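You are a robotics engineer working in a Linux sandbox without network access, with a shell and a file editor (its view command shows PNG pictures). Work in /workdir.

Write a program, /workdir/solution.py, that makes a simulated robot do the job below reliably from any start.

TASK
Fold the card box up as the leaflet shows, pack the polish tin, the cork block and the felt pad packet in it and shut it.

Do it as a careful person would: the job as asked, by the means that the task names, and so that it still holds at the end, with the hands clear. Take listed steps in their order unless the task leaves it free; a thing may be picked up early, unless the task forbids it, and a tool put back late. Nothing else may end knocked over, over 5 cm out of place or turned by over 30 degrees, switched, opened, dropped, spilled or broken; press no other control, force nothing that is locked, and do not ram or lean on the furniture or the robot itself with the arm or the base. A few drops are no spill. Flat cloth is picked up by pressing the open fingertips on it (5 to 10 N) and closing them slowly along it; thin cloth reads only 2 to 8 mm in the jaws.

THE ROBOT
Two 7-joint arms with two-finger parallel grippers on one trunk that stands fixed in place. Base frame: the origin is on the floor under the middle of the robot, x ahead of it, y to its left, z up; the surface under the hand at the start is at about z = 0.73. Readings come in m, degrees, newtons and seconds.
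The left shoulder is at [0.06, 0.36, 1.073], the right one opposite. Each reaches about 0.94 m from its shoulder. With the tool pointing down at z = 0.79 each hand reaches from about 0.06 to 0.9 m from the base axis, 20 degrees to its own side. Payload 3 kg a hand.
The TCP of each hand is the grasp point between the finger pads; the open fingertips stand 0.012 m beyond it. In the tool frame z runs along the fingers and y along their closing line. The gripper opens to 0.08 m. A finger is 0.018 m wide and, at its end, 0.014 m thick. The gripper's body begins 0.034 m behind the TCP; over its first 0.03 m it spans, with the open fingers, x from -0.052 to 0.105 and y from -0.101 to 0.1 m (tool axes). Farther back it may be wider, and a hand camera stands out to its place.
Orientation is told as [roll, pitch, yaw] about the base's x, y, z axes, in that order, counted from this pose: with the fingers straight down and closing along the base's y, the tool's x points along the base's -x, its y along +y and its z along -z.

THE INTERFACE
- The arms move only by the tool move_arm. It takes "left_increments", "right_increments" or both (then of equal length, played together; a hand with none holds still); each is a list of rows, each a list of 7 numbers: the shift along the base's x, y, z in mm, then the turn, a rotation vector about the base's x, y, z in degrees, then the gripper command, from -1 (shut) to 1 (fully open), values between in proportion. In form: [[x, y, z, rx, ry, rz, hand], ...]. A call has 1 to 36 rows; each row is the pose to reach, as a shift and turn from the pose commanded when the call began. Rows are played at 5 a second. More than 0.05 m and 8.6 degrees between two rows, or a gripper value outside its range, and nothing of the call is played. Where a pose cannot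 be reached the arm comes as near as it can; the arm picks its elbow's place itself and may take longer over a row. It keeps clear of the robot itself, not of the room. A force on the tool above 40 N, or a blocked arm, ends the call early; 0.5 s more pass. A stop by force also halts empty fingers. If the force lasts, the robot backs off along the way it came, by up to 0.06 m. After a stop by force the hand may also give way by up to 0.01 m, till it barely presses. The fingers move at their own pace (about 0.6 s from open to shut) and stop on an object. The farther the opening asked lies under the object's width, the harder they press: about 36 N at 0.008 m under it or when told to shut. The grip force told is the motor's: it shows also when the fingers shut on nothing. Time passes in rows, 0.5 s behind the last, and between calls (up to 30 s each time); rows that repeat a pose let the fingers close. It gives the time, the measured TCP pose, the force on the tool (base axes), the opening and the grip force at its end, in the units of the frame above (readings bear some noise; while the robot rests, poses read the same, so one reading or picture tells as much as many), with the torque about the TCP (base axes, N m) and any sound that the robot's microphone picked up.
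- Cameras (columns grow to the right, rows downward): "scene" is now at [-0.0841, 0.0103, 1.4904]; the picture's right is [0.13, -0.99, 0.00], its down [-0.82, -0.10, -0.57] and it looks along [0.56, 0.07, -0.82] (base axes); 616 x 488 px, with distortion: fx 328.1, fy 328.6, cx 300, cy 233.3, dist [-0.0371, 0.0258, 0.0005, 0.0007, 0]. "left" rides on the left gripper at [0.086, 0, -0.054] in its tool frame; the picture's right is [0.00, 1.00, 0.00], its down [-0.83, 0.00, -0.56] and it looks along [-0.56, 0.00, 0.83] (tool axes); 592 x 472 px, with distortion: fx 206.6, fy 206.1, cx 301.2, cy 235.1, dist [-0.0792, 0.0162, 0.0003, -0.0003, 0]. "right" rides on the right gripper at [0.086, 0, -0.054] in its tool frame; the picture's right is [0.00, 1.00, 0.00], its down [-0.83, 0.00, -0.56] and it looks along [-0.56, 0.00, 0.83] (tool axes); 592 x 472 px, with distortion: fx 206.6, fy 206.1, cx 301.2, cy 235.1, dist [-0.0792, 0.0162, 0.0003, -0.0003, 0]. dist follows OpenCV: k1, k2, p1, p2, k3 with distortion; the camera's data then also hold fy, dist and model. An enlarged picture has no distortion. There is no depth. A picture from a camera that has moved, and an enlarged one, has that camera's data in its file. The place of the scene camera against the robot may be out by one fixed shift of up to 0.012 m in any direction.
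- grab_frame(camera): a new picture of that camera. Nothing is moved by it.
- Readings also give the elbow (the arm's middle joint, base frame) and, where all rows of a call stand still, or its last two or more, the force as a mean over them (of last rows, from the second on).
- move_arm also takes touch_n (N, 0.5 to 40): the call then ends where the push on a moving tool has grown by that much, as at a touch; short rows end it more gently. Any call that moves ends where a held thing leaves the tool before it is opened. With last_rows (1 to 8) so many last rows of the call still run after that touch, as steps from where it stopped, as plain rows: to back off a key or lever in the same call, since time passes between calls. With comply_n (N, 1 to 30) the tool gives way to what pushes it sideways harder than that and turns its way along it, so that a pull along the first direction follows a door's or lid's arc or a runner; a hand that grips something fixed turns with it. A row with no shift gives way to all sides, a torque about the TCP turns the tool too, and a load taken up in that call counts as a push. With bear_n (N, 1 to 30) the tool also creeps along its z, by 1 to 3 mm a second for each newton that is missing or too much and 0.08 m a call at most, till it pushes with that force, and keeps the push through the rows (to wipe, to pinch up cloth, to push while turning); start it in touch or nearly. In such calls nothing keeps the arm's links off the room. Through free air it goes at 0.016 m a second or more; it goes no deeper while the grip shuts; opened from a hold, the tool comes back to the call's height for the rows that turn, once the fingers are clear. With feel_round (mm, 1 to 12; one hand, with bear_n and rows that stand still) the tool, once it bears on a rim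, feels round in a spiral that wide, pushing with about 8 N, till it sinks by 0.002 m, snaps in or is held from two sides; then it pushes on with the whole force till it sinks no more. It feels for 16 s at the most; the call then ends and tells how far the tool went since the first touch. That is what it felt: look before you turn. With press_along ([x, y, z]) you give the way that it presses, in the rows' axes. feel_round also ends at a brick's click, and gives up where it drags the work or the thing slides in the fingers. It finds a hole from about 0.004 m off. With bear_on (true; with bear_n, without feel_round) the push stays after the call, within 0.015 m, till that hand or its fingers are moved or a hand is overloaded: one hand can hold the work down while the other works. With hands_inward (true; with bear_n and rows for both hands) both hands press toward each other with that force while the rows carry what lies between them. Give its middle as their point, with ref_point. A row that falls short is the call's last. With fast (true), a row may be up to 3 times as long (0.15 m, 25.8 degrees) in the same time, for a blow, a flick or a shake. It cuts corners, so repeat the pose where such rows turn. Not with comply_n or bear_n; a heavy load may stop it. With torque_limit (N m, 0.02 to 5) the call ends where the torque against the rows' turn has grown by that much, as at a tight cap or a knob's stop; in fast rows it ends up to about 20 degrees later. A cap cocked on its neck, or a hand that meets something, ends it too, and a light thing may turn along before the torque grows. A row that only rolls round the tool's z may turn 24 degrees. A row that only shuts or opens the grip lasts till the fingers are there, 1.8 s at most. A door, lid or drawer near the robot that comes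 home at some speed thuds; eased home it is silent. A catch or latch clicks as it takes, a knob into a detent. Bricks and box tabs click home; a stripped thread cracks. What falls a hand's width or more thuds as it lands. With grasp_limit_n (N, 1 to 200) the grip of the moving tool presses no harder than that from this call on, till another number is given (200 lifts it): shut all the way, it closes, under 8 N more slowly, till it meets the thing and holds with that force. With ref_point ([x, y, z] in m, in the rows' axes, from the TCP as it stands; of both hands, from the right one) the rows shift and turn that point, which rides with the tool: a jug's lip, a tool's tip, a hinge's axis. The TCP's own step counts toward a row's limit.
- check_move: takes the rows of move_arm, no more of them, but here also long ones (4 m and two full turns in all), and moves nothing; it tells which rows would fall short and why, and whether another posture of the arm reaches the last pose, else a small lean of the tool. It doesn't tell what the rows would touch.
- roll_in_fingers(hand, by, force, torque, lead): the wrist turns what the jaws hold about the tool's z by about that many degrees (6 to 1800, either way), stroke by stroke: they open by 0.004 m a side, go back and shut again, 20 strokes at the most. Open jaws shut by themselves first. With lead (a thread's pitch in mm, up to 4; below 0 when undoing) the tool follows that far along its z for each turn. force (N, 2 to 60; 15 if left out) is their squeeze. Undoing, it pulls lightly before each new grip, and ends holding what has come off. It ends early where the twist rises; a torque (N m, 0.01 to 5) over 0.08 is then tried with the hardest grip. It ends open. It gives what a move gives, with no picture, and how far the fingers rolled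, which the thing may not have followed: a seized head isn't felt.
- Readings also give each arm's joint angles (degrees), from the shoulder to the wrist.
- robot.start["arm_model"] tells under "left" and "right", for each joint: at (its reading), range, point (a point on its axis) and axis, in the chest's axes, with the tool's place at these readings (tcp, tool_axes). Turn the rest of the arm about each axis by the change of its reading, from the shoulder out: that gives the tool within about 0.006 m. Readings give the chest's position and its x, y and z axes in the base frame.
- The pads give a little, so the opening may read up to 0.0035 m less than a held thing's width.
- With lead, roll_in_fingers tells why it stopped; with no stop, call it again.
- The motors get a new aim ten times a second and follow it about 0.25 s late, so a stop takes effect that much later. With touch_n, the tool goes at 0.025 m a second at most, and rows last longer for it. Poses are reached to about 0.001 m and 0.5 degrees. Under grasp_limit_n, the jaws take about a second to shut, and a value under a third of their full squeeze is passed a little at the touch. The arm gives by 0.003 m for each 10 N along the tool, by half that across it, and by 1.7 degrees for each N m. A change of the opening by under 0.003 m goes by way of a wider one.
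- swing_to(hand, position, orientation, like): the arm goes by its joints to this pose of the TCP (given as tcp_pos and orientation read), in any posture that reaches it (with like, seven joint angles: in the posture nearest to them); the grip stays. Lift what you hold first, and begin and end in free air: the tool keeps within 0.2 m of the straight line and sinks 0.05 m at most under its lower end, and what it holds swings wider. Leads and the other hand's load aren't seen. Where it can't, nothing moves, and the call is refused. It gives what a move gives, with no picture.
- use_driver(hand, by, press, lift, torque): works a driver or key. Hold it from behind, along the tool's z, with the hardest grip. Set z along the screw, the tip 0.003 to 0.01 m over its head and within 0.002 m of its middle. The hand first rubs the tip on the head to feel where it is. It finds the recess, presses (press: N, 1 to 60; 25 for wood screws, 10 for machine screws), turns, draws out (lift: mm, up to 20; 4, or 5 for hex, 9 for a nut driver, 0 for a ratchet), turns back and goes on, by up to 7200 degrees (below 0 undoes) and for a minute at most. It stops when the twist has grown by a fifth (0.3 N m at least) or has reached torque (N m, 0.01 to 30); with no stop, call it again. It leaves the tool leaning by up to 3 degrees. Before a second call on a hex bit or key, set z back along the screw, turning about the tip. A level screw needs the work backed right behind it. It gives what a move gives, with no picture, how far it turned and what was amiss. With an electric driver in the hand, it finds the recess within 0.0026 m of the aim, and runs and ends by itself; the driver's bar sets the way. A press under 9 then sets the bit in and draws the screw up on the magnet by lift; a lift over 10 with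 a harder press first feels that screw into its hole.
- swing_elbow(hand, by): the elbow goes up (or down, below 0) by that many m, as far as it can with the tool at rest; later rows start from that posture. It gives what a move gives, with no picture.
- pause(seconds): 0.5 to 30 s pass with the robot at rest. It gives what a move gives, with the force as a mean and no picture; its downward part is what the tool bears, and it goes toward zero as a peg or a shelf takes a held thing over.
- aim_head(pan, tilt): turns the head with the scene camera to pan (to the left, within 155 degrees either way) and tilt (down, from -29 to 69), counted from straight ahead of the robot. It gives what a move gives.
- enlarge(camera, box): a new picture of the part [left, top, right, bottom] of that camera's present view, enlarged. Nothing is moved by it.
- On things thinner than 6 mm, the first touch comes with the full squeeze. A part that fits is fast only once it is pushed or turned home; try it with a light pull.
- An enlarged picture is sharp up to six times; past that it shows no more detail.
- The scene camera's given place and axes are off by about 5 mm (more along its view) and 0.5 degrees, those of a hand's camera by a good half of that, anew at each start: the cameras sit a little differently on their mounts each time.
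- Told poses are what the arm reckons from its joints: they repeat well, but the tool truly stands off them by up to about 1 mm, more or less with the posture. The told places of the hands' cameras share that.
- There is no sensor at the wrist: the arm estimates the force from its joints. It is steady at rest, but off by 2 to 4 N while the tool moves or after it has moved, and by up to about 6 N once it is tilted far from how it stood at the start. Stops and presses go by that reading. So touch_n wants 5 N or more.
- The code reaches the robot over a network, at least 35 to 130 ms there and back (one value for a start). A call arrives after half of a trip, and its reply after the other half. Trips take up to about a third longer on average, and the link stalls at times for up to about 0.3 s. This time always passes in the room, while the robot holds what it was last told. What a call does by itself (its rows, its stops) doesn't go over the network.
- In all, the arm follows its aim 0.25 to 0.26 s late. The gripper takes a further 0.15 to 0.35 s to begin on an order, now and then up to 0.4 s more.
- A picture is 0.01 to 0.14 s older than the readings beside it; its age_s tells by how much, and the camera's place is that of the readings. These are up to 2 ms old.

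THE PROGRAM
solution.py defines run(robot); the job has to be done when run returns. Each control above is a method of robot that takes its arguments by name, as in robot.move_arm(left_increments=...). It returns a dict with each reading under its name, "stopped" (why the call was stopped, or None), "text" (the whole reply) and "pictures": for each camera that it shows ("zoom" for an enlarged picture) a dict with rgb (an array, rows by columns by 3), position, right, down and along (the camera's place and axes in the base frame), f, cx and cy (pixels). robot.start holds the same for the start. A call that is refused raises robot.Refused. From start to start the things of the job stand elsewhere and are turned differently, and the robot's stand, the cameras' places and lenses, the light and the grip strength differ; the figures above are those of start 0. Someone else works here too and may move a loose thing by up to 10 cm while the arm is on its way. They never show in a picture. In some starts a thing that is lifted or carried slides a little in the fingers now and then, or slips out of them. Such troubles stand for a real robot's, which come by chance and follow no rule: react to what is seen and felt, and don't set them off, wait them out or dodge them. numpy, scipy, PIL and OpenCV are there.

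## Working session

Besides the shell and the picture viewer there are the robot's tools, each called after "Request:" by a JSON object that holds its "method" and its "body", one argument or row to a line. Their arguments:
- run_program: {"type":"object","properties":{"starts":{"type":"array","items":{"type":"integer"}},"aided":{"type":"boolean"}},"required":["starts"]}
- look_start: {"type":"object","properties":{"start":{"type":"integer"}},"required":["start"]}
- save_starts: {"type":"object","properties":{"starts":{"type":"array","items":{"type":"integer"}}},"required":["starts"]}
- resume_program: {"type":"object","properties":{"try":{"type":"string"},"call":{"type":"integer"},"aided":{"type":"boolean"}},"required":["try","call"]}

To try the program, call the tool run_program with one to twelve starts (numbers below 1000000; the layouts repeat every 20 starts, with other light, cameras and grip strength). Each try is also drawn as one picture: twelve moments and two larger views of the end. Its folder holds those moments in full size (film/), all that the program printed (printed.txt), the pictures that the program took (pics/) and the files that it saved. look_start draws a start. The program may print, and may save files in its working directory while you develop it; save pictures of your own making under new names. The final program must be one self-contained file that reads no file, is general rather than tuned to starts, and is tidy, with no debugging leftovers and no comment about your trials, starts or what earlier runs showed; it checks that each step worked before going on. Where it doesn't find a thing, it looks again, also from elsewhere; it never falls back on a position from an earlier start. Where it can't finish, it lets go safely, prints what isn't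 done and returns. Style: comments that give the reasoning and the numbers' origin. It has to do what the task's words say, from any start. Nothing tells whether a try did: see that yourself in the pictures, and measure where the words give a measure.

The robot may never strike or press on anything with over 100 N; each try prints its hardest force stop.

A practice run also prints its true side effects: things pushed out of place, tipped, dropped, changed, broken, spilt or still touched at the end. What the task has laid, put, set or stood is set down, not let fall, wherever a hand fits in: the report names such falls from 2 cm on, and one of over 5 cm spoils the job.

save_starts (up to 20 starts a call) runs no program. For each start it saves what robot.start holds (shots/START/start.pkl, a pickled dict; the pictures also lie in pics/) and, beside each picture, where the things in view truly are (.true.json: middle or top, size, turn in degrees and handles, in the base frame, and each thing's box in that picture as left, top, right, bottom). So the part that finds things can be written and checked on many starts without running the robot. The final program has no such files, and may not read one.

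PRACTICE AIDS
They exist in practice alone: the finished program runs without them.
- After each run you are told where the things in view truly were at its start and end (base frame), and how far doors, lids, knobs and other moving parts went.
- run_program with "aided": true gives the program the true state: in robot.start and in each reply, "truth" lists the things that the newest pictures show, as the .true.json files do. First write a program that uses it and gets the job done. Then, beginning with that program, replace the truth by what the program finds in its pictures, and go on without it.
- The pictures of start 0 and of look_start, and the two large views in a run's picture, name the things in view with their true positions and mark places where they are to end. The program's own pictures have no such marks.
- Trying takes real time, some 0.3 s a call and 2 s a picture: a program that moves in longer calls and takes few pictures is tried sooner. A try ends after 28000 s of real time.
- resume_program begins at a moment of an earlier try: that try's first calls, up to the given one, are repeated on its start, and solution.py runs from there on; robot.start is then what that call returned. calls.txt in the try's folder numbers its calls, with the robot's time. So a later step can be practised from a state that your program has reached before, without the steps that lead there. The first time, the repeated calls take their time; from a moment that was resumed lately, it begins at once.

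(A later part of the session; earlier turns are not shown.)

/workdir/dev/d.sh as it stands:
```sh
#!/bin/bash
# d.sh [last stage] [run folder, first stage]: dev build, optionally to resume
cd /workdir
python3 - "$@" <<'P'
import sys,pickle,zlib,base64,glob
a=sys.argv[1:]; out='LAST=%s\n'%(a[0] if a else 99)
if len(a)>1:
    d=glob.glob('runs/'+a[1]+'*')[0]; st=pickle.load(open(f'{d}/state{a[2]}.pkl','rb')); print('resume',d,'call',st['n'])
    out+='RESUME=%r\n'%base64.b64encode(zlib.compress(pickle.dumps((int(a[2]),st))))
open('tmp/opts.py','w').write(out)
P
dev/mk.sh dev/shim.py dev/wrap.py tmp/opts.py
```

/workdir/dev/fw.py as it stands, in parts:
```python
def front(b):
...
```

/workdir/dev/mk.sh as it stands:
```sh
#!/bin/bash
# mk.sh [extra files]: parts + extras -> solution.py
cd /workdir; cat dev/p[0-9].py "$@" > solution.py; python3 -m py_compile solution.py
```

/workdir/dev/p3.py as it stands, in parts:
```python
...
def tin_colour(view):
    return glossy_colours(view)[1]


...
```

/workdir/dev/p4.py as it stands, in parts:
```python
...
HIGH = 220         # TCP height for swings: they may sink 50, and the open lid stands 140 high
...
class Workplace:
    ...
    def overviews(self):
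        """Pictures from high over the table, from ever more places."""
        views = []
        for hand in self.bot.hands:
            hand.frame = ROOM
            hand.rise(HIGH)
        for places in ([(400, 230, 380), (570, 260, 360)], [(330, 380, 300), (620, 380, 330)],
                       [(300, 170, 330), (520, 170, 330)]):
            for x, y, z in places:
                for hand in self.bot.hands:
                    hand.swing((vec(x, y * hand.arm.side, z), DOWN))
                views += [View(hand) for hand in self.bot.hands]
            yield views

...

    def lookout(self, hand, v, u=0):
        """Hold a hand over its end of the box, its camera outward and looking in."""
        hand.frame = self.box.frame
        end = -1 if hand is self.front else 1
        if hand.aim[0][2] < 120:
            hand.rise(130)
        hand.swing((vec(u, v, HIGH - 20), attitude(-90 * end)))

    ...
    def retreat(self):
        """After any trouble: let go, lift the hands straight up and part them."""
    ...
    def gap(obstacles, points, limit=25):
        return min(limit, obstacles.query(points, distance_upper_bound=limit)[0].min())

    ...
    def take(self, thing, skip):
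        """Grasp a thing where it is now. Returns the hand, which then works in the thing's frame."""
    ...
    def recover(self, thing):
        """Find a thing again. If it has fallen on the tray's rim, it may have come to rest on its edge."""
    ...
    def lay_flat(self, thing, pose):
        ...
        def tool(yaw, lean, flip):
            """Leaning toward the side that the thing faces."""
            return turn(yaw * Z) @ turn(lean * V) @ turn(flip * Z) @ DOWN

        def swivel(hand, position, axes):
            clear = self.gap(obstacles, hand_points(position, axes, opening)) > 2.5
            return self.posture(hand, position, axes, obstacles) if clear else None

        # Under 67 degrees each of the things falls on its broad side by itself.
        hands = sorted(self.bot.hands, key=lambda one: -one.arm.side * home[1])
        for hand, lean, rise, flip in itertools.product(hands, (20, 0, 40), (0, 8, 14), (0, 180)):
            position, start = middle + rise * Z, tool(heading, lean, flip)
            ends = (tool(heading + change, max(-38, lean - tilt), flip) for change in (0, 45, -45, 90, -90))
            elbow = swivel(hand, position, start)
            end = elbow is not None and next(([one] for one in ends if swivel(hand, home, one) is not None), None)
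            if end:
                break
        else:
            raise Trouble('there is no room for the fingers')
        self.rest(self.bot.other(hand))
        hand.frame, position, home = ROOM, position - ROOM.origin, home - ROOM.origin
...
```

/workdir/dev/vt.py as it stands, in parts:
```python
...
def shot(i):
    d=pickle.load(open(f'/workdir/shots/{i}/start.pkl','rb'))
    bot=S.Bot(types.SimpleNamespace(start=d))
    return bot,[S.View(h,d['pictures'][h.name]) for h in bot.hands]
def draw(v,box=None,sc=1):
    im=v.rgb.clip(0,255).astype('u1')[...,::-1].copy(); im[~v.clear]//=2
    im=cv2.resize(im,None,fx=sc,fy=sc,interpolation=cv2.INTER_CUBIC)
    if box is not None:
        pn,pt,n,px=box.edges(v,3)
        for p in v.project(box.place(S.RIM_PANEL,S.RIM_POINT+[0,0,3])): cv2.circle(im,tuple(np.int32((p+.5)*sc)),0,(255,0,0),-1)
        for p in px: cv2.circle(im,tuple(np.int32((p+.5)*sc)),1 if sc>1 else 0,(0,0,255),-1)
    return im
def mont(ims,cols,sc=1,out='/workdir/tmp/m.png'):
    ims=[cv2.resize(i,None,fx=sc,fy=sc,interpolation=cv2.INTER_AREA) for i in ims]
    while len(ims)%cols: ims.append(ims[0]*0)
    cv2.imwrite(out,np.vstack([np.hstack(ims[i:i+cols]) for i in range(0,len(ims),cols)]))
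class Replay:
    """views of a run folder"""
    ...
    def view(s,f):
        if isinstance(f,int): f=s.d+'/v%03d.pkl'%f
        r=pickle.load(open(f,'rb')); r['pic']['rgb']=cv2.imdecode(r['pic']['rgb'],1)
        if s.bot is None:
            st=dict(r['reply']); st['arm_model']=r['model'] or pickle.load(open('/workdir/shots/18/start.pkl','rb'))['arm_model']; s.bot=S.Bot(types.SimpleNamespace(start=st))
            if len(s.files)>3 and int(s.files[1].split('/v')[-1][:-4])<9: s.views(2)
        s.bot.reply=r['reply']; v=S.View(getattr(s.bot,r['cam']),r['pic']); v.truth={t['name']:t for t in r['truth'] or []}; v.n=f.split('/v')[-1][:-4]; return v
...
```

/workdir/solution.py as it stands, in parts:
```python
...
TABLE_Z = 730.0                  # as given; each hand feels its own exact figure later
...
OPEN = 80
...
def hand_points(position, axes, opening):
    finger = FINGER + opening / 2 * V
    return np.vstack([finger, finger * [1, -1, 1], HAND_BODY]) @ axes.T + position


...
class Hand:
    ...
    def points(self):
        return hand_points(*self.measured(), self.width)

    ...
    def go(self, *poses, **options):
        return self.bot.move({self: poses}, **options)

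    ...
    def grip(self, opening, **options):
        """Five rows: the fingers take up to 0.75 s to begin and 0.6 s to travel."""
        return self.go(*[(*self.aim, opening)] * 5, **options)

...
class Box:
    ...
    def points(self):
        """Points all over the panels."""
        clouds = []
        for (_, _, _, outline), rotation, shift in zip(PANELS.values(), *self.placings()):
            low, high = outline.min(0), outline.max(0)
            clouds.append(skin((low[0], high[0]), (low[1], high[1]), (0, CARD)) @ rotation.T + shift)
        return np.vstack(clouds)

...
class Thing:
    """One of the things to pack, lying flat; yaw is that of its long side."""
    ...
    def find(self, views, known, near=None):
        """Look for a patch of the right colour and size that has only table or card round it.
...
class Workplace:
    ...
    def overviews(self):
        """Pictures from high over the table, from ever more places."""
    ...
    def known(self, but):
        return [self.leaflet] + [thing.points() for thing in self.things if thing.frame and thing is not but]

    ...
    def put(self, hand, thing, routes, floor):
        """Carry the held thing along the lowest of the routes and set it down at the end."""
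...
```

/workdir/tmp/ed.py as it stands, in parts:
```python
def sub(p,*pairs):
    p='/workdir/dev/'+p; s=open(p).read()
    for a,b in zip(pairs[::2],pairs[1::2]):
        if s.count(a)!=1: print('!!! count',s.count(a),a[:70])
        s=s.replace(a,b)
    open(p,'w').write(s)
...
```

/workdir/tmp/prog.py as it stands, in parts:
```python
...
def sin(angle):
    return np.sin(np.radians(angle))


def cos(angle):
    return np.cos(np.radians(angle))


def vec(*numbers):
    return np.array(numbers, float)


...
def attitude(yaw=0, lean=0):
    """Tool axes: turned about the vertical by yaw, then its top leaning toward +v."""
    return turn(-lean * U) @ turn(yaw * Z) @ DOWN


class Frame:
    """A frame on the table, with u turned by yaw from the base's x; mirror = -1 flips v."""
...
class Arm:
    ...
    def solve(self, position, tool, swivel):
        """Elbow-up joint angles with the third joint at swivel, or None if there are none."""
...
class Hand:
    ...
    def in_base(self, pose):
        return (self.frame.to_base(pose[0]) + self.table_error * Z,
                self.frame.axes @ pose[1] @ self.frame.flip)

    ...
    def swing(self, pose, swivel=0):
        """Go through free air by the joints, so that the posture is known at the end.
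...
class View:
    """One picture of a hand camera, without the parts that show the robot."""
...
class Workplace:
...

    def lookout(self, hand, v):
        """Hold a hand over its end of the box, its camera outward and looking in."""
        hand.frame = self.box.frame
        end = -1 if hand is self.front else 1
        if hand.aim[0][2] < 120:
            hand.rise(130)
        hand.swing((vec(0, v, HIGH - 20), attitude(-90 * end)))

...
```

```bash
cd /workdir && cat dev/vt.py dev/shim.py dev/wrap.py; head -c 3000 runs/045_start27/log.txt; cat tmp/ed.py
```

```text
# offline helpers: load the parts, fake a robot from a saved start
import sys,pickle,json,glob,time,numpy as np,cv2,types
np.set_printoptions(precision=1,suppress=True,linewidth=200)
src=''.join(open(f).read() for f in sorted(glob.glob('/workdir/dev/p[0-9].py')))
open('/workdir/tmp/prog.py','w').write(src); sys.path.insert(0,'/workdir/tmp')
import prog as S
def truth(i):
    T={}
    for c in ('scene','left','right'):
        for t in json.load(open(f'/workdir/shots/{i%20}/pics/000_{c}.true.json'))['things']: T[t['name']]=t
    return T
def shot(i):
    d=pickle.load(open(f'/workdir/shots/{i}/start.pkl','rb'))
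    bot=S.Bot(types.SimpleNamespace(start=d))
    return bot,[S.View(h,d['pictures'][h.name]) for h in bot.hands]
def draw(v,box=None,sc=1):
    im=v.rgb.clip(0,255).astype('u1')[...,::-1].copy(); im[~v.clear]//=2
    im=cv2.resize(im,None,fx=sc,fy=sc,interpolation=cv2.INTER_CUBIC)
    if box is not None:
        pn,pt,n,px=box.edges(v,3)
        for p in v.project(box.place(S.RIM_PANEL,S.RIM_POINT+[0,0,3])): cv2.circle(im,tuple(np.int32((p+.5)*sc)),0,(255,0,0),-1)
        for p in px: cv2.circle(im,tuple(np.int32((p+.5)*sc)),1 if sc>1 else 0,(0,0,255),-1)
    return im
def mont(ims,cols,sc=1,out='/workdir/tmp/m.png'):
    ims=[cv2.resize(i,None,fx=sc,fy=sc,interpolation=cv2.INTER_AREA) for i in ims]
    while len(ims)%cols: ims.append(ims[0]*0)
    cv2.imwrite(out,np.vstack([np.hstack(ims[i:i+cols]) for i in range(0,len(ims),cols)]))
class Replay:
    """views of a run folder"""
    def __init__(s,d):
        s.d=d if '/' in d else glob.glob('/workdir/runs/'+d)[0]; s.files=sorted(glob.glob(s.d+'/v*.pkl'),key=lambda f:int(f.split('/v')[-1][:-4])); s.bot=None
    def view(s,f):
        if isinstance(f,int): f=s.d+'/v%03d.pkl'%f
        r=pickle.load(open(f,'rb')); r['pic']['rgb']=cv2.imdecode(r['pic']['rgb'],1)
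        if s.bot is None:
            st=dict(r['reply']); st['arm_model']=r['model'] or pickle.load(open('/workdir/shots/18/start.pkl','rb'))['arm_model']; s.bot=S.Bot(types.SimpleNamespace(start=st))
            if len(s.files)>3 and int(s.files[1].split('/v')[-1][:-4])<9: s.views(2)
        s.bot.reply=r['reply']; v=S.View(getattr(s.bot,r['cam']),r['pic']); v.truth={t['name']:t for t in r['truth'] or []}; v.n=f.split('/v')[-1][:-4]; return v
    def views(s,n=None): return [s.view(f) for f in s.files[:n]]


# ---- dev shim (not in the final program)
import pickle
np.set_printoptions(precision=1,suppress=True,linewidth=200)
SHORT={'right side':'Rs','left side':'Ls','right front ear':'Rfe','left front ear':'Lfe','right back ear':'Rbe','left back ear':'Lbe','front wall':'fw','wall top':'wt','inner wall':'iw','back wall':'bw','lid':'lid','right lid wing':'Rw','left lid wing':'Lw','lid flap':'fl'}
class Spy:
    def __init__(s,r): s._r=r; s.start=r.start; s.Refused=r.Refused; s.n=0; s.last=r.start; s.seen={}; s.log=open('log.txt','w'); s.k=0
    def __getattr__(s,name):
        def f(**k):
            out=getattr(s._r,name)(**k); s.n+=1
            if name=='grab_frame':
                p=dict(out['pictures'][k['camera']]); p['rgb']=cv2.imencode('.png',p['rgb'])[1]
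                pickle.dump(dict(cam=k['camera'],pic=p,truth=out.get('truth'),reply={a:b for a,b in s.last.items() if a!='pictures'},model=s.start.get('arm_model')),open('v%03d.pkl'%s.n,'wb'))
            else: s.last=out
            import inspect
            who='/'.join(x.function for x in inspect.stack(0)[1:8] if x.function not in('call','play','move','go','shift','run','main','<listcomp>','<module>','__init__','<lambda>') and x.filename==__file__)
            new={}
            for t in out.get('truth') or []:
                n=t['name']
                if n=='card box': new['box']='%d,%d,y%d,t%d'%(round(1000*t['centre'][0]),round(1000*t['centre'][1]),t['yaw'],t['tilt'])
                elif n[9:] in SHORT: new[SHORT[n[9:]]]='%d'%round(t['now'])
                elif n in('polish tin','cork block','felt pad packet'): new[n[:4]]='%d,%d,%d,y%d,t%d'%(*[round(1000*x) for x in t['centre']],t['yaw'],t['tilt'])
            ch=' '.join('%s=%s'%(a,b) for a,b in new.items() if s.seen.get(a,'0')!=b); s.seen.update(new)
            o='%d %s %s'%(s.n,'' if name=='move_arm' else name[:4],'/'.join([w for w in who.split('/') if w not in('act','step','swing','move_thing','make_room','wait','check')][:2]))
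            if name!='grab_frame':
                for h in('left','right'):
                    if h+'_increments' in k or k.get('hand')==h or name=='pause': o+=' %s(%.0f,%.0f,%.1f)'%(h[0].upper(),*(np.array(out[h+'_tcp_pos'])*1000-[0,0,730]))
                o+=' F %d,%d,%d|%d,%d,%d'%(*np.round(out['left_ft_force']),*np.round(out['right_ft_force']))
                o+=' '+' '.join(l for l in out['text'].split('\n') if 'heard' in l or 'out of reach' in l)[:160]+(' STOP '+out['stopped'][:150] if out['stopped'] else '')
                o=o.replace('stopped in row','row').replace('the force on the tool','F').split('; the commanded')[0]
                open('joints.txt','a').write('%d %s %s\n'%(s.n,out['left_joint angles'],out['right_joint angles']))
            s.log.write(o+' '+ch+'\n'); s.log.flush(); return out
        return f


import base64,zlib,time as _time
RESUME=HOOK=None
def _state(job,robot):
    return dict(box=job.box,things=[t.frame and (t.frame.x,t.frame.y,t.frame.yaw) for t in job.things],leaflet=None if job.leaflet is None else np.float32(job.leaflet),wall=job.wall,bare=job.bare,
        hands=[(h.table_error,h.mount,h.card_colour,h.opening) for h in job.bot.hands],grey=[h.grey for h in job.bot.hands],model=robot.start['arm_model'],n=robot.n)
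def run(robot):
    robot=Spy(robot); first=0
    if RESUME:
        first,st=pickle.loads(zlib.decompress(base64.b64decode(RESUME))); robot.start=dict(robot.start); robot.start['arm_model']=st['model']; robot.n=st['n']
    job=Job(robot)
    if RESUME:
        job.leaflet,job.wall,job.bare=np.float64(st['leaflet']),st['wall'],st['bare']; job.set_box(Box(Frame(*st['box'][0]),st['box'][1]))
        for t,f in zip(job.things,st['things']): t.frame=Frame(*f)
        for h,x in zip(job.bot.hands,st['hands']): h.table_error,h.mount,h.card_colour,h.opening=x
        for h,x in zip(job.bot.hands,st.get('grey',[])): h.grey=x
    look=job.look
    def look2(expected,back):
        b,vs=look(expected,back)
        robot.log.write('   LOOK %.1f,%.1f,y%.1f n%d o%.2f %s\n'%(b.frame.x,b.frame.y,b.frame.yaw,b.support,b.overlap(vs),', '.join('%s %.0f'%(k,b.angles[k]) for k in expected)))
        return b,vs
    job.look=look2
    stages=job.stages()
    if HOOK: return HOOK(job,robot)
    for number,(name,stage) in list(enumerate(stages))[first:LAST]:
        st=_state(job,robot); b=job.box; st['box']=b and ((b.frame.x,b.frame.y,b.frame.yaw,b.frame.mirror),dict(b.angles))
        pickle.dump(st,open('state%d.pkl'%number,'wb'))
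        robot.log.write('== %d %s t=%.0f %s\n'%(number,name,robot.last['clock'],[(h.mount,float(round(h.table_error,1))) for h in job.bot.hands] if number==2 else ''))
        try: stage()
        except (GiveUp,Trouble) as reason:
            print('Stopped:',name,reason); job.retreat(); return
    print('done')
LAST=99
339  rise/lift R(542,-108,96.5) F 1,1,0|-1,0,0  box=495,-105,y1,t0 poli=602,-167,757,y99,t98 cork=462,-132,742,y1,t0 felt=465,-66,743,y1,t0 Rs=89 wt=91 Rfe=90 Rbe=92 iw=88 fw=89 Ls=90 Lfe=90 bw=22 Lbe=86 Rw=98
340  rise/lift R(542,-108,170.2) F 0,1,1|1,0,1  
341  rise/rest R(542,-108,218.7) F 1,0,0|0,0,1  
342 swin rest/part R(379,-350,329.6) F 0,-2,0|1,1,2  fl=74 Lw=98 lid=-2
343 swin lookout/recover L(692,107,199.8) F 0,0,1|-1,0,1  
344 swin lookout/recover R(698,-232,199.4) F 0,0,1|0,0,1  
345 grab recover/HOOK 
346 grab recover/HOOK 
347 swin lookout/recover L(352,103,199.8) F 1,0,-1|-1,-1,1  
348 swin lookout/recover R(357,-236,199.4) F 0,0,1|0,0,1  
349 grab recover/HOOK 
350 grab recover/HOOK 
   TIPPED None
351  rise/overviews L(352,104,219.2) F 0,1,0|0,1,2  
352  rise/overviews R(358,-237,219.6) F -1,0,0|-1,-1,2  
353 swin overviews/<genexpr> L(399,230,379.7) F -1,-1,0|-1,0,1  
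354 swin overviews/<genexpr> R(400,-230,380.0) F -1,0,0|0,0,1  
355 grab overviews/<genexpr> 
356 grab overviews/<genexpr> 
357 swin overviews/<genexpr> L(570,260,359.9) F 0,0,0|-2,0,1  
358 swin overviews/<genexpr> R(570,-260,359.2) F 0,0,1|0,-1,1  
359 grab overviews/<genexpr> 
360 grab overviews/<genexpr> 
361 swin rest/take L(380,350,329.9) F 0,-1,0|0,0,0  
362 swin take/pack R(414,-528,179.4) F 0,-1,1|0,0,3  
363  take/pack R(414,-528,99.6) F 0,0,0|-1,0,3  
364 grab take/pack 
365  rise/overviews R(414,-528,218.8) F 1,-1,0|1,0,1  
366 swin overviews/<genexpr> L(400,230,379.9) F 0,0,1|0,0,2  
367 swin overviews/<genexpr> R(400,-230,380.1) F 1,0,0|0,-1,1  
368 grab overviews/<genexpr> 
369 grab overviews/<genexpr> 
370 swin overviews/<genexpr> L(570,260,359.4) F 1,-2,0|-1,0,1  
371 swin overviews/<genexpr> R(571,-261,359.3) F 1,0,1|0,1,2  
372 grab overviews/<genexpr> 
373 grab overviews/<genexpr> 
374 swin rest/take L(380,350,329.6) F -1,-1,1|0,0,1  
375 swin take/pack R(414,-525,180.0) F 0,-1,1|0,-1,2  
376  take/pack R(414,-525,98.5) F -1,0,0|0,0,2  
377 grab take/pack 
378  rise/overviews R(414,-524,219.1) F 0,0,0|1,-1,0  
379 swin overviews/<genexpr> L(400,230,379.3) F 1,0,0|-1,0,1  
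380 swin overviews/<genexpr> R(400,-230,379.8) F 0,0,0|0,-1,1  
381 grab overviews/<genexpr> 
382 grab overviews/<genexpr> 
383 swin overviews/<genexpr> L(570,259,359.4) F 0,0,0|0,1,2  
384 swin overviews/<genexpr> R(570,-261,358.9) F 0,-1,1|-1,-1,2  
385 grab overviews/<genexpr> 
386 grab overviews/<genexpr> 
387 swin overviews/<genexpr> L(330,380,299.5) F 1,-1,0|1,0,2  
388 swin overviews/<genexpr> R(330,-380,299.2) F 0,0,0|1,-1,2  
389 grab overviews/<genexpr> 
390 grab overviews/<genexpr> 
391 swin overviews/<genexpr> L(620,380,329.1) F 1,-1,1|0,0,1  
392 swin overviews/<genexpr> R(621,-380,330.1) F 0,-1,0|-1,0,1  
393 grab overviews/<genexpr> 
394 grab overviews/<genexpr> 
395 swin rest/take L(380,350,329.3) F 2,0,2|-1,-1,2  
396 swin take/pack R(407,-533,179.5) F -1,0,0|0,0,2  
397  take/pack R(408,-533,99.1) F 0,0,1|-1,0,2  
398 grab take/pack 
399  rise/overviews R(408def sub(p,*pairs):
    p='/workdir/dev/'+p; s=open(p).read()
    for a,b in zip(pairs[::2],pairs[1::2]):
        if s.count(a)!=1: print('!!! count',s.count(a),a[:70])
        s=s.replace(a,b)
    open(p,'w').write(s)
def block(p,a,b,new):
    p='/workdir/dev/'+p; s=open(p).read(); assert s.count(a)==1,a; i=s.index(a); j=s.index(b,i); open(p,'w').write(s[:i]+new+s[j:])
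```

```bash
cd /workdir && cat > tmp/t1.py <<'E'
import sys; sys.path.insert(0,'/workdir/dev')
from vt import *
R=Replay('045_start27'); st=pickle.load(open('/workdir/runs/044_start27/state11.pkl','rb'))
v=R.view(345)
for h,x in zip(R.bot.hands,st['hands']): h.table_error,h.mount,h.card_colour,h.opening=x; h.grey=None
vs=[R.view(n) for n in (345,346,349,350)]
ims=[]
for v in vs:
    im=draw(v); m=S.tin_colour(v); im2=im.copy(); cs,_=cv2.findContours(np.uint8(m),cv2.RETR_LIST,cv2.CHAIN_APPROX_NONE); cv2.drawContours(im2,cs,-1,(0,0,255),1); ims.append(im2)
mont(ims,2)
E
python3 tmp/t1.py
```

```text
(no output)
```

View /workdir/tmp/m.png

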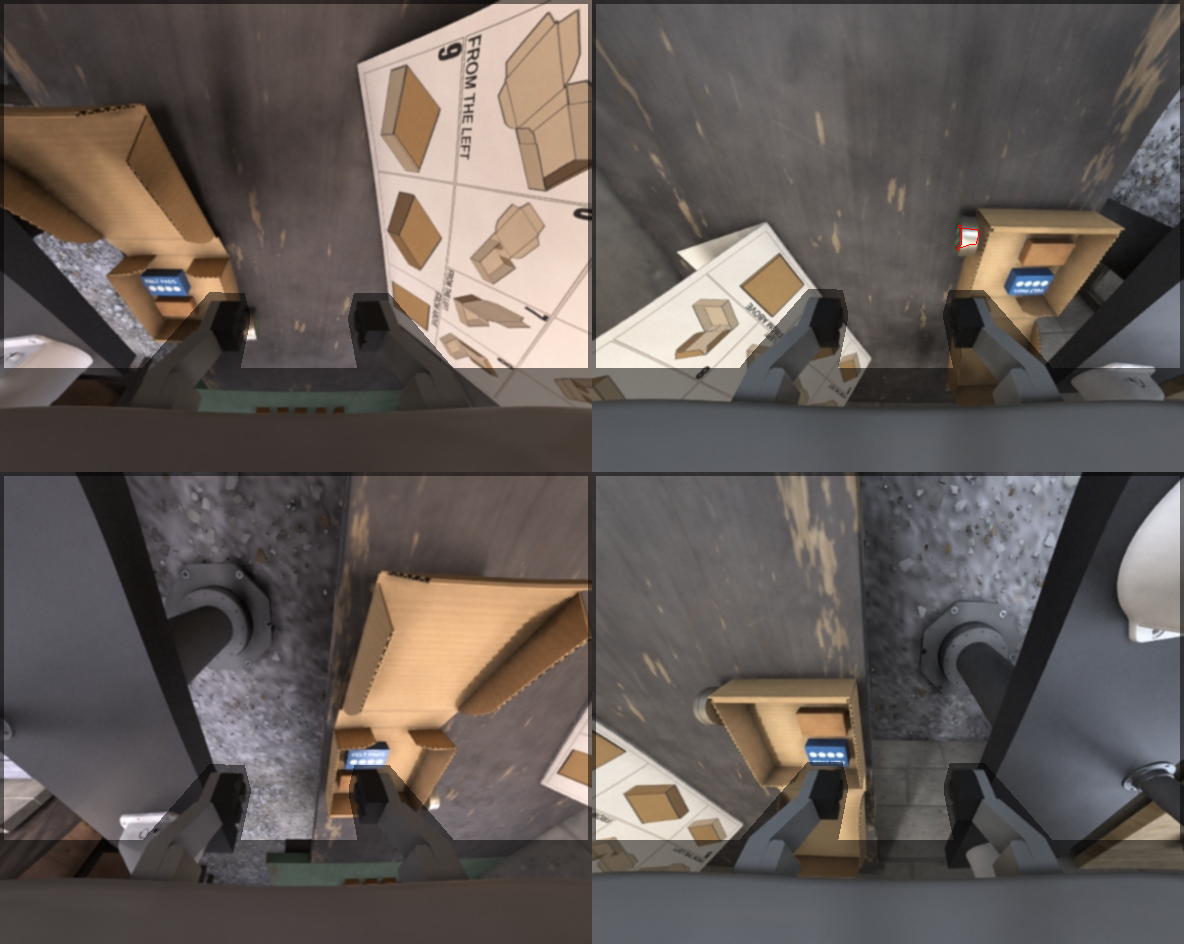

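```bash
cd /workdir && python3 - <<'E'
import sys; sys.path.insert(0,'tmp')
from ed import *
sub('p4.py',"""                views = []
                for u in (200, -140):
                    self.lookout(self.back, 210, u)
                    self.lookout(self.front, -130, u)
                    views += [View(hand) for hand in self.bot.hands]
""","""                self.lookout(self.back, 240)
                views = [View(self.back)]
                for yaw in (0, 90, 165):    # slanting in over each wall
                    self.front.frame = self.box.frame
                    self.front.swing((vec(-140 * cos(yaw), -140 * sin(yaw), 130), attitude(yaw)))
                    views.append(View(self.front))
""","    def lookout(self, hand, v, u=0):","    def lookout(self, hand, v):","hand.swing((vec(u, v, HIGH - 20), attitude(-90 * end)))","hand.swing((vec(0, v, HIGH - 20), attitude(-90 * end)))")
E
cat > tmp/t2.py <<'E'
import sys; sys.path.insert(0,'/workdir/dev')
from vt import *
bot,vs=shot(0)
print(bot.left.arm.range)
for m in (1,-1):
  for x in (380,450,530):
    f=S.Frame(x,-110*m,0,m); h=bot.right if m>0 else bot.left; h.frame=f
    for yaw in (0,90,135,165,180):
        p,t=h.in_base((S.vec(-140*S.cos(yaw),-140*S.sin(yaw),130),S.attitude(yaw)))
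        print(m,x,yaw,h.arm.solve(p,t,0))
E
python3 tmp/t2.py
```

```text
[[-164.  164.]
 [ -99.   99.]
 [-164.  164.]
 [   6.  174.]
 [-164.  164.]
 [ -33.  179.]
 [-209.  119.]]
1 380 0 [ 54.3 -12.7   0.  172.7   0.   20.1  54.3]
1 380 90 [ 19.   -8.    0.  167.3   0.   20.6 -71. ]
1 380 135 [  19.8    6.4    0.   148.    -0.    25.5 -115.2]
1 380 165 [  25.2   13.6    0.   137.    -0.    29.5 -139.8]
1 380 180 [  28.5   16.1    0.   133.    -0.    30.9 -151.4]
1 450 0 [ 45.   -5.7   0.  164.7   0.   21.1  45. ]
1 450 90 [ 15.8   1.3   0.  155.4   0.   23.3 -74.2]
1 450 135 [  17.2   14.7    0.   135.2   -0.    30.1 -117.8]
1 450 165 [  22.2   21.6    0.   123.8   -0.    34.6 -142.8]
1 450 180 [  25.3   24.1    0.   119.6   -0.    36.3 -154.7]
1 530 0 [ 37.2   2.4   0.  153.8   0.   23.8  37.2]
1 530 90 [ 13.2  11.    0.  140.9  -0.   28.  -76.8]
1 530 135 [  14.9   24.4    0.   119.    -0.    36.5 -120.1]
1 530 165 [  19.5   31.7    0.   106.5   -0.    41.8 -145.5]
1 530 180 [  22.3   34.3    0.   102.    -0.    43.7 -157.7]
-1 380 0 [ 54.2 -12.8   0.  172.7  -0.   20.1  54.3]
-1 380 90 [ 19.   -8.    0.  167.4  -0.   20.6 -71. ]
-1 380 135 [  19.8    6.4    0.   148.1   -0.    25.5 -115.2]
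-1 380 165 [  25.1   13.5    0.   137.    -0.    29.4 -139.8]
-1 380 180 [  28.5   16.1    0.   133.    -0.    30.9 -151.5]
-1 450 0 [ 45.   -5.8   0.  164.7  -0.   21.1  45. ]
-1 450 90 [ 15.7   1.2   0.  155.5  -0.   23.3 -74.3]
-1 450 135 [  17.1   14.6    0.   135.3   -0.    30.1 -117.8]
-1 450 165 [  22.1   21.6    0.   123.8   -0.    34.6 -142.9]
-1 450 180 [  25.2   24.     0.   119.7   -0.    36.3 -154.7]
-1 530 0 [ 37.1   2.4   0.  153.9  -0.   23.8  37.1]
-1 530 90 [ 13.2  11.    0.  141.   -0.   28.  -76.8]
-1 530 135 [  14.8   24.4    0.   119.1   -0.    36.5 -120.1]
-1 530 165 [  19.4   31.7    0.   106.6    0.    41.8 -145.5]
-1 530 180 [  22.3   34.3    0.   102.     0.    43.7 -157.7]
```

```bash
cd /workdir && python3 - <<'E'
import sys; sys.path.insert(0,'tmp')
from ed import *
sub('p4.py',"""                for yaw in (0, 90, 165):    # slanting in over each wall
                    self.front.frame = self.box.frame
                    self.front.swing((vec(-140 * cos(yaw), -140 * sin(yaw), 130), attitude(yaw)))
                    views.append(View(self.front))
""","""                self.front.frame = self.box.frame
                for yaw, away in ((10, 110), (90, 140), (175, 140)):    # slanting in over each wall
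                    self.front.swing((vec(-away * cos(yaw), -away * sin(yaw), 135), attitude(yaw)))
                    views.append(View(self.front))
""")
E
cat > tmp/hook.py <<'E'

def HOOK(job,robot):
    thing=job.things[K]
    ft=Thing.find_tipped
    def ft2(s,*a):
        p=ft(s,*a); robot.log.write('   TIPPED %s\n'%p); print('tipped',p); return p
    Thing.find_tipped=ft2
    if DROP is not None:
        hand=job.take(thing,0); hand.frame=job.box.frame; p,tool=hand.aim
        hand.go((vec(*p[:2],85),tool),(vec(*DROP[:2],85),attitude(DROP[2])),carry=True); hand.grip(OPEN)
    thing.set_down=False
    job.retreat(); job.recover(thing)
    print(thing.frame.origin)
E
dev/d.sh 12 044_start27 11; cat tmp/hook.py >> solution.py; echo "K=2; DROP=None" >> solution.py
```

```text
resume runs/044_start27 call 338
```

Request:
{"method": "resume_program", "body": {
  "try": "044_start27",
  "call": 367,
  "aided": true
}}

```text
start 27: the program ran to its end; ended at 714 s after 54 calls; force stops 0; side effects: care wax was dropped, not set down; polish tin was let fall 5 cm into its place; picture: runs/046_start27/film.png
truly, at the start (base frame, m): card box middle [0.607, -0.049, 0.731], turned 12.0 degrees; polish tin middle [0.553, -0.336, 0.74], turned 38.0 degrees; card box inside top [0.607, -0.047, 0.733], turned 12.0 degrees; cork block middle [0.62, -0.426, 0.739], turned 32.0 degrees; felt pad packet middle [0.653, 0.343, 0.74], turned -75.0 degrees; card box lid middle [0.561, 0.173, 0.731], turned to 0.0 degrees (shut 90.0, open 0.0); card box back wall middle [0.584, 0.064, 0.731], turned to -0.0 degrees (shut 90.0, open 0.0); card box left lid wing middle [0.462, 0.155, 0.731], turned to 0.0 degrees (shut 90.0, open 0.0); card box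 left back ear middle [0.476, 0.041, 0.731], turned to 0.0 degrees (shut 90.0, open 0.0); card box right lid wing middle [0.659, 0.196, 0.731], turned to 0.0 degrees (shut 90.0, open 0.0); card box left front ear middle [0.523, -0.186, 0.731], turned to -0.0 degrees (shut 90.0, open 0.0); card box lid flap middle [0.54, 0.276, 0.731], turned to 0.0 degrees (shut 90.0, open 0.0); card box right back ear middle [0.692, 0.086, 0.731], turned to 0.0 degrees (shut 90.0, open 0.0); card box inner wall middle [0.642, -0.216, 0.731], turned to 0.0 degrees (shut 90.0, open 0.0); card box wall top middle [0.636, -0.189, 0.731], turned to -0.0 degrees (shut 90.0, open 0.0); card box left side middle [0.499, -0.071, 0.731], turned to 0.0 degrees (shut 90.0, open 0.0)
truly, at the end (base frame, m): card box middle [0.495, -0.105, 0.731], turned 1.0 degrees; polish tin middle [0.602, -0.167, 0.757], turned 99.0 degrees; card box inside top [0.495, -0.103, 0.733], turned 1.0 degrees; cork block middle [0.462, -0.132, 0.742], turned 1.0 degrees; felt pad packet middle [0.465, -0.066, 0.743], turned 1.0 degrees; card box lid flap middle [0.492, 0.192, 0.828], turned to 74.5 degrees (shut 90.0, open 0.0); card box wall top middle [0.496, -0.193, 0.779], turned to 90.9 degrees (shut 90.0, open 0.0); card box right lid wing middle [0.572, 0.11, 0.798], turned to 98.4 degrees (shut 90.0, open 0.0); card box right front ear middle [0.554, -0.193, 0.756], turned to 89.6 degrees (shut 90.0, open 0.0); card box front wall middle [0.496, -0.197, 0.756], turned to 89.4 degrees (shut 90.0, open 0.0); card box inner wall middle [0.496, -0.19, 0.756], turned to 88.2 degrees (shut 90.0, open 0.0); card box lid middle [0.493, 0.113, 0.779], turned to -1.8 degrees (shut 90.0, open 0.0); card box left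 front ear middle [0.439, -0.194, 0.756], turned to 89.6 degrees (shut 90.0, open 0.0); card box left lid wing middle [0.414, 0.108, 0.798], turned to 98.1 degrees (shut 90.0, open 0.0); card box right side middle [0.582, -0.104, 0.756], turned to 89.3 degrees (shut 90.0, open 0.0); card box left side middle [0.409, -0.106, 0.756], turned to 89.9 degrees (shut 90.0, open 0.0)
truly, parts that move: card box lid turns from 90 (shut) to 0 (open) degrees: 0 at the start, -1.8 to 0 on the way, -1.8 at the end; card box back wall turns from 90 (shut) to 0 (open) degrees: -0 at the start, -0 to 21.9 on the way, 21.9 at the end; card box left lid wing turns from 90 (shut) to 0 (open) degrees: 0 at the start, 0 to 98.1 on the way, 98.1 at the end; card box left back ear turns from 90 (shut) to 0 (open) degrees: 0 at the start, 0 to 85.7 on the way, 85.7 at the end; card box right lid wing turns from 90 (shut) to 0 (open) degrees: 0 at the start, 0 to 98.4 on the way, 98.4 at the end; card box left front ear turns from 90 (shut) to 0 (open) degrees: -0 at the start, -0 to 89.6 on the way, 89.6 at the end; card box lid flap turns from 90 (shut) to 0 (open) degrees: 0 at the start, 0 to 74.5 on the way, 74.5 at the end; card box right back ear turns from 90 (shut) to 0 (open) degrees: 0 at the start, 0 to 91.8 on the way, 91.8 at the end
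tipped [ 595. -169.  370.   86.    0.]
Laying the polish tin flat: there is no room for the fingers
tipped [ 596. -169.  370.   86.    0.]
Laying the polish tin flat: there is no room for the fingers
tipped [ 596. -169.  366.   82.    0.]
Laying the polish tin flat: there is no room for the fingers
[ 412. -529.  730.]
```

```bash
cd /workdir && python3 - <<'E'
import sys; sys.path.insert(0,'tmp')
from ed import *
sub('p4.py',"""            clear = self.gap(obstacles, hand_points(position, axes, opening)) > 2.5
""","""            points = hand_points(position, axes, opening)
            clear = self.gap(obstacles, points) > 2.5 and points[:, 2].min() > TABLE_Z + 6
""","""        for hand, lean, rise, flip in itertools.product(hands, (20, 0, 40), (0, 8, 14), (0, 180)):
            position, start = middle + rise * Z, tool(heading, lean, flip)
""","""        for hand, lean, out, flip in itertools.product(hands, (20, 0, 40), (0, 6, 12), (180, 0)):
            position = middle + out * vec(cos(heading), sin(heading), 0.7)
            start = tool(heading, lean, flip)
""")
E
dev/d.sh 12 044_start27 11; cat tmp/hook.py >> solution.py; echo "K=2; DROP=None" >> solution.py
```

```text
resume runs/044_start27 call 338
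```

Request:
{"method": "resume_program", "body": {
  "try": "044_start27",
  "call": 367,
  "aided": true
}}

```text
start 27: the program ran to its end; ended at 685 s after 31 calls; force stops 0; side effects: none; picture: runs/047_start27/film.png
truly, at the start (base frame, m): card box middle [0.607, -0.049, 0.731], turned 12.0 degrees; polish tin middle [0.553, -0.336, 0.74], turned 38.0 degrees; card box inside top [0.607, -0.047, 0.733], turned 12.0 degrees; cork block middle [0.62, -0.426, 0.739], turned 32.0 degrees; felt pad packet middle [0.653, 0.343, 0.74], turned -75.0 degrees; card box lid middle [0.561, 0.173, 0.731], turned to 0.0 degrees (shut 90.0, open 0.0); card box back wall middle [0.584, 0.064, 0.731], turned to -0.0 degrees (shut 90.0, open 0.0); card box left lid wing middle [0.462, 0.155, 0.731], turned to 0.0 degrees (shut 90.0, open 0.0); card box left back ear middle [0.476, 0.041, 0.731], turned to 0.0 degrees (shut 90.0, open 0.0); card box right lid wing middle [0.659, 0.196, 0.731], turned to 0.0 degrees (shut 90.0, open 0.0); card box left front ear middle [0.523, -0.186, 0.731], turned to -0.0 degrees (shut 90.0, open 0.0); card box lid flap middle [0.54, 0.276, 0.731], turned to 0.0 degrees (shut 90.0, open 0.0); card box right back ear middle [0.692, 0.086, 0.731], turned to 0.0 degrees (shut 90.0, open 0.0); card box inner wall middle [0.642, -0.216, 0.731], turned to 0.0 degrees (shut 90.0, open 0.0); card box wall top middle [0.636, -0.189, 0.731], turned to -0.0 degrees (shut 90.0, open 0.0); card box left side middle [0.499, -0.071, 0.731], turned to 0.0 degrees (shut 90.0, open 0.0)
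truly, at the end (base frame, m): card box middle [0.495, -0.105, 0.731], turned 1.0 degrees; polish tin middle [0.716, -0.332, 0.74], turned 58.0 degrees; card box inside top [0.495, -0.103, 0.733], turned 1.0 degrees; cork block middle [0.462, -0.132, 0.742], turned 1.0 degrees; felt pad packet middle [0.465, -0.066, 0.743], turned 1.0 degrees; card box lid flap middle [0.492, 0.192, 0.828], turned to 74.5 degrees (shut 90.0, open 0.0); card box wall top middle [0.496, -0.193, 0.779], turned to 90.9 degrees (shut 90.0, open 0.0); card box right lid wing middle [0.572, 0.11, 0.798], turned to 98.4 degrees (shut 90.0, open 0.0); card box right front ear middle [0.554, -0.193, 0.756], turned to 89.6 degrees (shut 90.0, open 0.0); card box front wall middle [0.496, -0.197, 0.756], turned to 89.4 degrees (shut 90.0, open 0.0); card box inner wall middle [0.496, -0.19, 0.756], turned to 88.2 degrees (shut 90.0, open 0.0); card box lid middle [0.493, 0.113, 0.779], turned to -1.8 degrees (shut 90.0, open 0.0); card box left lid wing middle [0.414, 0.108, 0.798], turned to 98.1 degrees (shut 90.0, open 0.0); card box left front ear middle [0.439, -0.194, 0.756], turned to 89.6 degrees (shut 90.0, open 0.0); card box right side middle [0.582, -0.104, 0.756], turned to 89.3 degrees (shut 90.0, open 0.0); card box left side middle [0.409, -0.106, 0.756], turned to 89.9 degrees (shut 90.0, open 0.0)
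truly, parts that move: card box lid turns from 90 (shut) to 0 (open) degrees: 0 at the start, -1.8 to 0 on the way, -1.8 at the end; card box back wall turns from 90 (shut) to 0 (open) degrees: -0 at the start, -0 to 21.9 on the way, 21.9 at the end; card box left lid wing turns from 90 (shut) to 0 (open) degrees: 0 at the start, 0 to 98.1 on the way, 98.1 at the end; card box left back ear turns from 90 (shut) to 0 (open) degrees: 0 at the start, 0 to 85.7 on the way, 85.7 at the end; card box right lid wing turns from 90 (shut) to 0 (open) degrees: 0 at the start, 0 to 98.4 on the way, 98.4 at the end; card box left front ear turns from 90 (shut) to 0 (open) degrees: -0 at the start, -0 to 89.6 on the way, 89.6 at the end; card box lid flap turns from 90 (shut) to 0 (open) degrees: 0 at the start, 0 to 74.5 on the way, 74.5 at the end; card box right back ear turns from 90 (shut) to 0 (open) degrees: 0 at the start, 0 to 91.8 on the way, 91.8 at the end
tipped [ 596. -169.  370.   86.    0.]
[ 717.2 -332.8  730. ]
```

```bash
cd /workdir && cat > tmp/hook.py <<'E'

def HOOK(job,robot):
    ft=Thing.find_tipped
    def ft2(s,*a):
        p=ft(s,*a); robot.log.write('   TIPPED %s\n'%p); print('  tipped',p); return p
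    Thing.find_tipped=ft2
    for K,drop in DROPS:
        thing=job.things[K]; home=Frame(thing.frame.x,thing.frame.y,0); key=thing.name[:4]
        try:
            hand=job.take(thing,0); hand.frame=job.box.frame; p,tool=hand.aim
            hand.go((vec(*p[:2],85),tool),(vec(*drop[:2],85),attitude(drop[2])),carry=True); hand.grip(OPEN)
            job.retreat(); View(hand); print('DROP',key,drop,robot.seen[key])
            job.recover(thing); print('  after',robot.seen[key],'found',thing.frame.origin,round(thing.frame.yaw))
            if np.linalg.norm(thing.frame.origin-home.origin)>40:
                job.put(job.take(thing,0),thing,[[home]],0); print('  home',robot.seen[key])
        except (Trouble,GiveUp) as e:
            print('  FAIL',e); job.retreat()
            if not any(thing.find(vs,job.known(thing)) for vs in job.overviews()): thing.frame=home
E
dev/d.sh 12 044_start27 9; cat tmp/hook.py >> solution.py; echo "DROPS=[(0,(80,-20,0)),(0,(92,-20,0)),(0,(0,-84,0)),(0,(0,-94,0)),(1,(80,-20,0)),(1,(93,-20,0)),(2,(80,-20,0)),(2,(0,-94,0))]" >> solution.py; grep -n "==" runs/044_start27/log.txt | tail -5
```

```text
resume runs/044_start27 call 310
255:== 7 the back wall t=408 
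274:== 8 the wings and the flap t=441 
328:== 9 packing the cork block t=544 
343:== 10 packing the felt pad packet t=567 
358:== 11 packing the polish tin t=594 
```

Request:
{"method": "resume_program", "body": {
  "try": "044_start27",
  "call": 310,
  "aided": true
}}

```text
start 27: the program ran to its end; ended at 1453 s after 695 calls; force stops 0; side effects: care wax was dropped, not set down; polish tin was let fall 6 cm into its place; cork block was let fall 2 cm into its place; picture: runs/048_start27/film.png
truly, at the start (base frame, m): card box middle [0.607, -0.049, 0.731], turned 12.0 degrees; polish tin middle [0.553, -0.336, 0.74], turned 38.0 degrees; card box inside top [0.607, -0.047, 0.733], turned 12.0 degrees; cork block middle [0.62, -0.426, 0.739], turned 32.0 degrees; felt pad packet middle [0.653, 0.343, 0.74], turned -75.0 degrees; card box lid middle [0.561, 0.173, 0.731], turned to 0.0 degrees (shut 90.0, open 0.0); card box back wall middle [0.584, 0.064, 0.731], turned to -0.0 degrees (shut 90.0, open 0.0); card box left lid wing middle [0.462, 0.155, 0.731], turned to 0.0 degrees (shut 90.0, open 0.0); card box left back ear middle [0.476, 0.041, 0.731], turned to 0.0 degrees (shut 90.0, open 0.0); card box right lid wing middle [0.659, 0.196, 0.731], turned to 0.0 degrees (shut 90.0, open 0.0); card box left front ear middle [0.523, -0.186, 0.731], turned to -0.0 degrees (shut 90.0, open 0.0); card box lid flap middle [0.54, 0.276, 0.731], turned to 0.0 degrees (shut 90.0, open 0.0); card box right back ear middle [0.692, 0.086, 0.731], turned to 0.0 degrees (shut 90.0, open 0.0); card box inner wall middle [0.642, -0.216, 0.731], turned to 0.0 degrees (shut 90.0, open 0.0); card box wall top middle [0.636, -0.189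, 0.731], turned to -0.0 degrees (shut 90.0, open 0.0); card box left side middle [0.499, -0.071, 0.731], turned to 0.0 degrees (shut 90.0, open 0.0)
truly, at the end (base frame, m): card box middle [0.495, -0.105, 0.731], turned 1.0 degrees; polish tin middle [0.51, -0.084, 0.743], turned 46.0 degrees; card box inside top [0.495, -0.103, 0.733], turned 1.0 degrees; cork block middle [0.55, -0.165, 0.764], turned 0.0 degrees; felt pad packet middle [0.694, 0.117, 0.74], turned -1.0 degrees; card box lid flap middle [0.492, 0.199, 0.814], turned to 72.2 degrees (shut 90.0, open 0.0); card box wall top middle [0.496, -0.193, 0.779], turned to 90.9 degrees (shut 90.0, open 0.0); card box front wall middle [0.496, -0.197, 0.756], turned to 89.4 degrees (shut 90.0, open 0.0); card box inner wall middle [0.496, -0.189, 0.756], turned to 88.2 degrees (shut 90.0, open 0.0); card box right lid wing middle [0.572, 0.115, 0.789], turned to 98.4 degrees (shut 90.0, open 0.0); card box right side middle [0.582, -0.104, 0.756], turned to 89.3 degrees (shut 90.0, open 0.0); card box lid middle [0.493, 0.116, 0.77], turned to -2.5 degrees (shut 90.0, open 0.0); card box left lid wing middle [0.413, 0.113, 0.789], turned to 98.1 degrees (shut 90.0, open 0.0)
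truly, parts that move: card box lid turns from 90 (shut) to 0 (open) degrees: 0 at the start, -2.5 to 11.9 on the way, -2.5 at the end; card box back wall turns from 90 (shut) to 0 (open) degrees: -0 at the start, -0.4 to 30.4 on the way, 18.4 at the end; card box left lid wing turns from 90 (shut) to 0 (open) degrees: 0 at the start, -0.1 to 168.9 on the way, 98.1 at the end; card box left back ear turns from 90 (shut) to 0 (open) degrees: 0 at the start, -64 to 158.4 on the way, 91.3 at the end; card box right lid wing turns from 90 (shut) to 0 (open) degrees: 0 at the start, 0 to 169.8 on the way, 98.4 at the end; card box left front ear turns from 90 (shut) to 0 (open) degrees: -0 at the start, -64.1 to 150.8 on the way, 89.6 at the end; card box lid flap turns from 90 (shut) to 0 (open) degrees: 0 at the start, 0 to 130.2 on the way, 72.2 at the end; card box right back ear turns from 90 (shut) to 0 (open) degrees: 0 at the start, -51.7 to 159.1 on the way, 91.8 at the end
DROP cork (80, -20, 0) 564,-124,768,y1,t60
  tipped [576. -68.   2. 102.  90.]
Laying the cork block flat: there is no room for the fingers
  tipped [577. -69. 184.  74.  90.]
Laying the cork block flat: there is no room for the fingers
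  tipped [576. -64.   2. 102.  90.]
Laying the cork block flat: there is no room for the fingers
  after 564,-124,768,y1,t60 found [ 579.5 -115.8  730. ] 16
  FAIL the cork block was not grasped
  FAIL the cork block was not grasped
  FAIL the cork block was not grasped
  FAIL the cork block was not grasped
DROP felt (80, -20, 0) 484,-91,743,y143,t180
  tipped None
  after 484,-91,743,y143,t180 found [486.  -86.5 730. ] -36
  FAIL a pose was out of reach
The right hand is not free: a pose was out of reach
The right hand is not free: a pose was out of reach
DROP felt (93, -20, 0) 652,-138,740,y-5,t0
  tipped None
  after 652,-138,740,y-5,t0 found [ 656.  -135.8  730. ] -5
  FAIL a pose was out of reach
The right hand is not free: a pose was out of reach
DROP poli (80, -20, 0) 510,-84,743,y46,t180
  tipped None
  after 510,-84,743,y46,t180 found [ 407.5 -536.   730. ] 0
  FAIL the polish tin was not grasped
  FAIL the polish tin was not grasped
```

```bash
cd /workdir && grep -n "out of reach" -B4 runs/048_start27/log.txt | cut -c1-210 | head -40; grep -n "TIPPED" -B7 runs/048_start27/log.txt | grep -E "grab|TIPPED" | cut -c1-60 | tr '\n' ';'
```

```text
357-663 grab take/HOOK 
358-664  take/HOOK R(489,-93,44.0) F 0,-1,-1|0,1,2  
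359-665  take/HOOK R(488,-92,21.8) F 1,-1,0|0,1,2  
360-666  grip/take R(488,-92,21.8) F 1,-1,0|0,1,2  cork=550,-165,764,y1,t42 felt=485,-90,743,y143,t180
361:667  put/HOOK R(650,188,83.4) F 1,-1,-1|-1,1,1 right hand out of reach, approached as far as the arm can: row 18 (row 18: the arm is stretched; short by 0.01 m and 1.0 degrees) felt=648,189,802,y179,t178
362:668  lift/retreat R(649,187,57.5) F 0,-1,0|-1,0,2 right hand out of reach, approached as far as the arm can: row 8 (row 8: the arm is stretched; short by 0.004 m and 0.0 degrees) felt=646,187,776,y179,t178 
363:669  lift/retreat R(647,186,34.6) F 1,-1,0|0,0,2 right hand out of reach, approached as far as the arm can: row 7 (row 7: the arm is stretched; short by 0.005 m and 0.0 degrees) felt=644,186,753,y179,t178 f
--
457-762 grab take/HOOK 
458-763  take/HOOK R(658,-138,43.5) F 0,-1,0|0,0,1  
459-764  take/HOOK R(658,-137,18.8) F 0,0,0|0,-1,2  
460-765  grip/take R(658,-137,18.9) F 0,0,-1|-1,-1,2  felt=652,-137,740,y-5,t0
461:766  put/HOOK R(702,118,35.3) F 0,0,0|-1,0,0 right hand out of reach, approached as far as the arm can: row 12 (row 12: the arm is stretched; short by 0.007 m and 0.0 degrees) felt=696,119,756,y-1,t0
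462:767  lift/retreat R(700,118,28.2) F 0,-1,0|1,0,0 right hand out of reach, approached as far as the arm can: row 3 (row 3: the arm is stretched; short by 0.004 m and 0.0 degrees) felt=694,118,749,y-1,t0
19-329 grab recover/HOOK ;21-331 grab recover/HOOK ;23-333 grab recover/HOOK ;25-335 grab recover/HOOK ;26:   TIPPED [576. -68.   2. 102.  90.];34-343 grab recover/HOOK ;36-345 grab recover/HOOK ;38-347 grab recover/HOOK ;40-349 grab recover/HOOK ;41:   TIPPED [577. -69. 184.  74.  90.];49-357 grab recover/HOOK ;51-359 grab recover/HOOK ;53-361 grab recover/HOOK ;55-363 grab recover/HOOK ;56:   TIPPED [576. -64.   2. 102.  90.];336-643 grab recover/HOOK ;338-645 grab recover/HOOK ;340-647 grab recover/HOOK ;342-649 grab recover/HOOK ;343:   TIPPED None;436-742 grab recover/HOOK ;438-744 grab recover/HOOK ;440-746 grab recover/HOOK ;442-748 grab recover/HOOK ;443:   TIPPED None;496-801 grab recover/HOOK ;498-803 grab recover/HOOK ;500-805 grab recover/HOOK ;502-807 grab recover/HOOK ;503:   TIPPED None;
```

```bash
cd /workdir && cat > tmp/t1.py <<'E'
import sys; sys.path.insert(0,'/workdir/dev')
from vt import *
R=Replay('048_start27'); st=pickle.load(open('/workdir/runs/044_start27/state9.pkl','rb'))
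v=R.view(329)
for h,x in zip(R.bot.hands,st['hands']): h.table_error,h.mount,h.card_colour,h.opening=x; h.grey=None
ims=[]
for ns,f in (((329,331,333,335),S.cork_colour),((801,803,805,807),S.tin_colour)):
  for n in ns:
    v=R.view(n)
    im=draw(v); m=f(v); im2=im.copy(); cs,_=cv2.findContours(np.uint8(m),cv2.RETR_LIST,cv2.CHAIN_APPROX_NONE); cv2.drawContours(im2,cs,-1,(0,0,255),1); ims.append(im2[60:380,120:480])
mont(ims,4)
E
python3 tmp/t1.py
```

```text
(no output)
```

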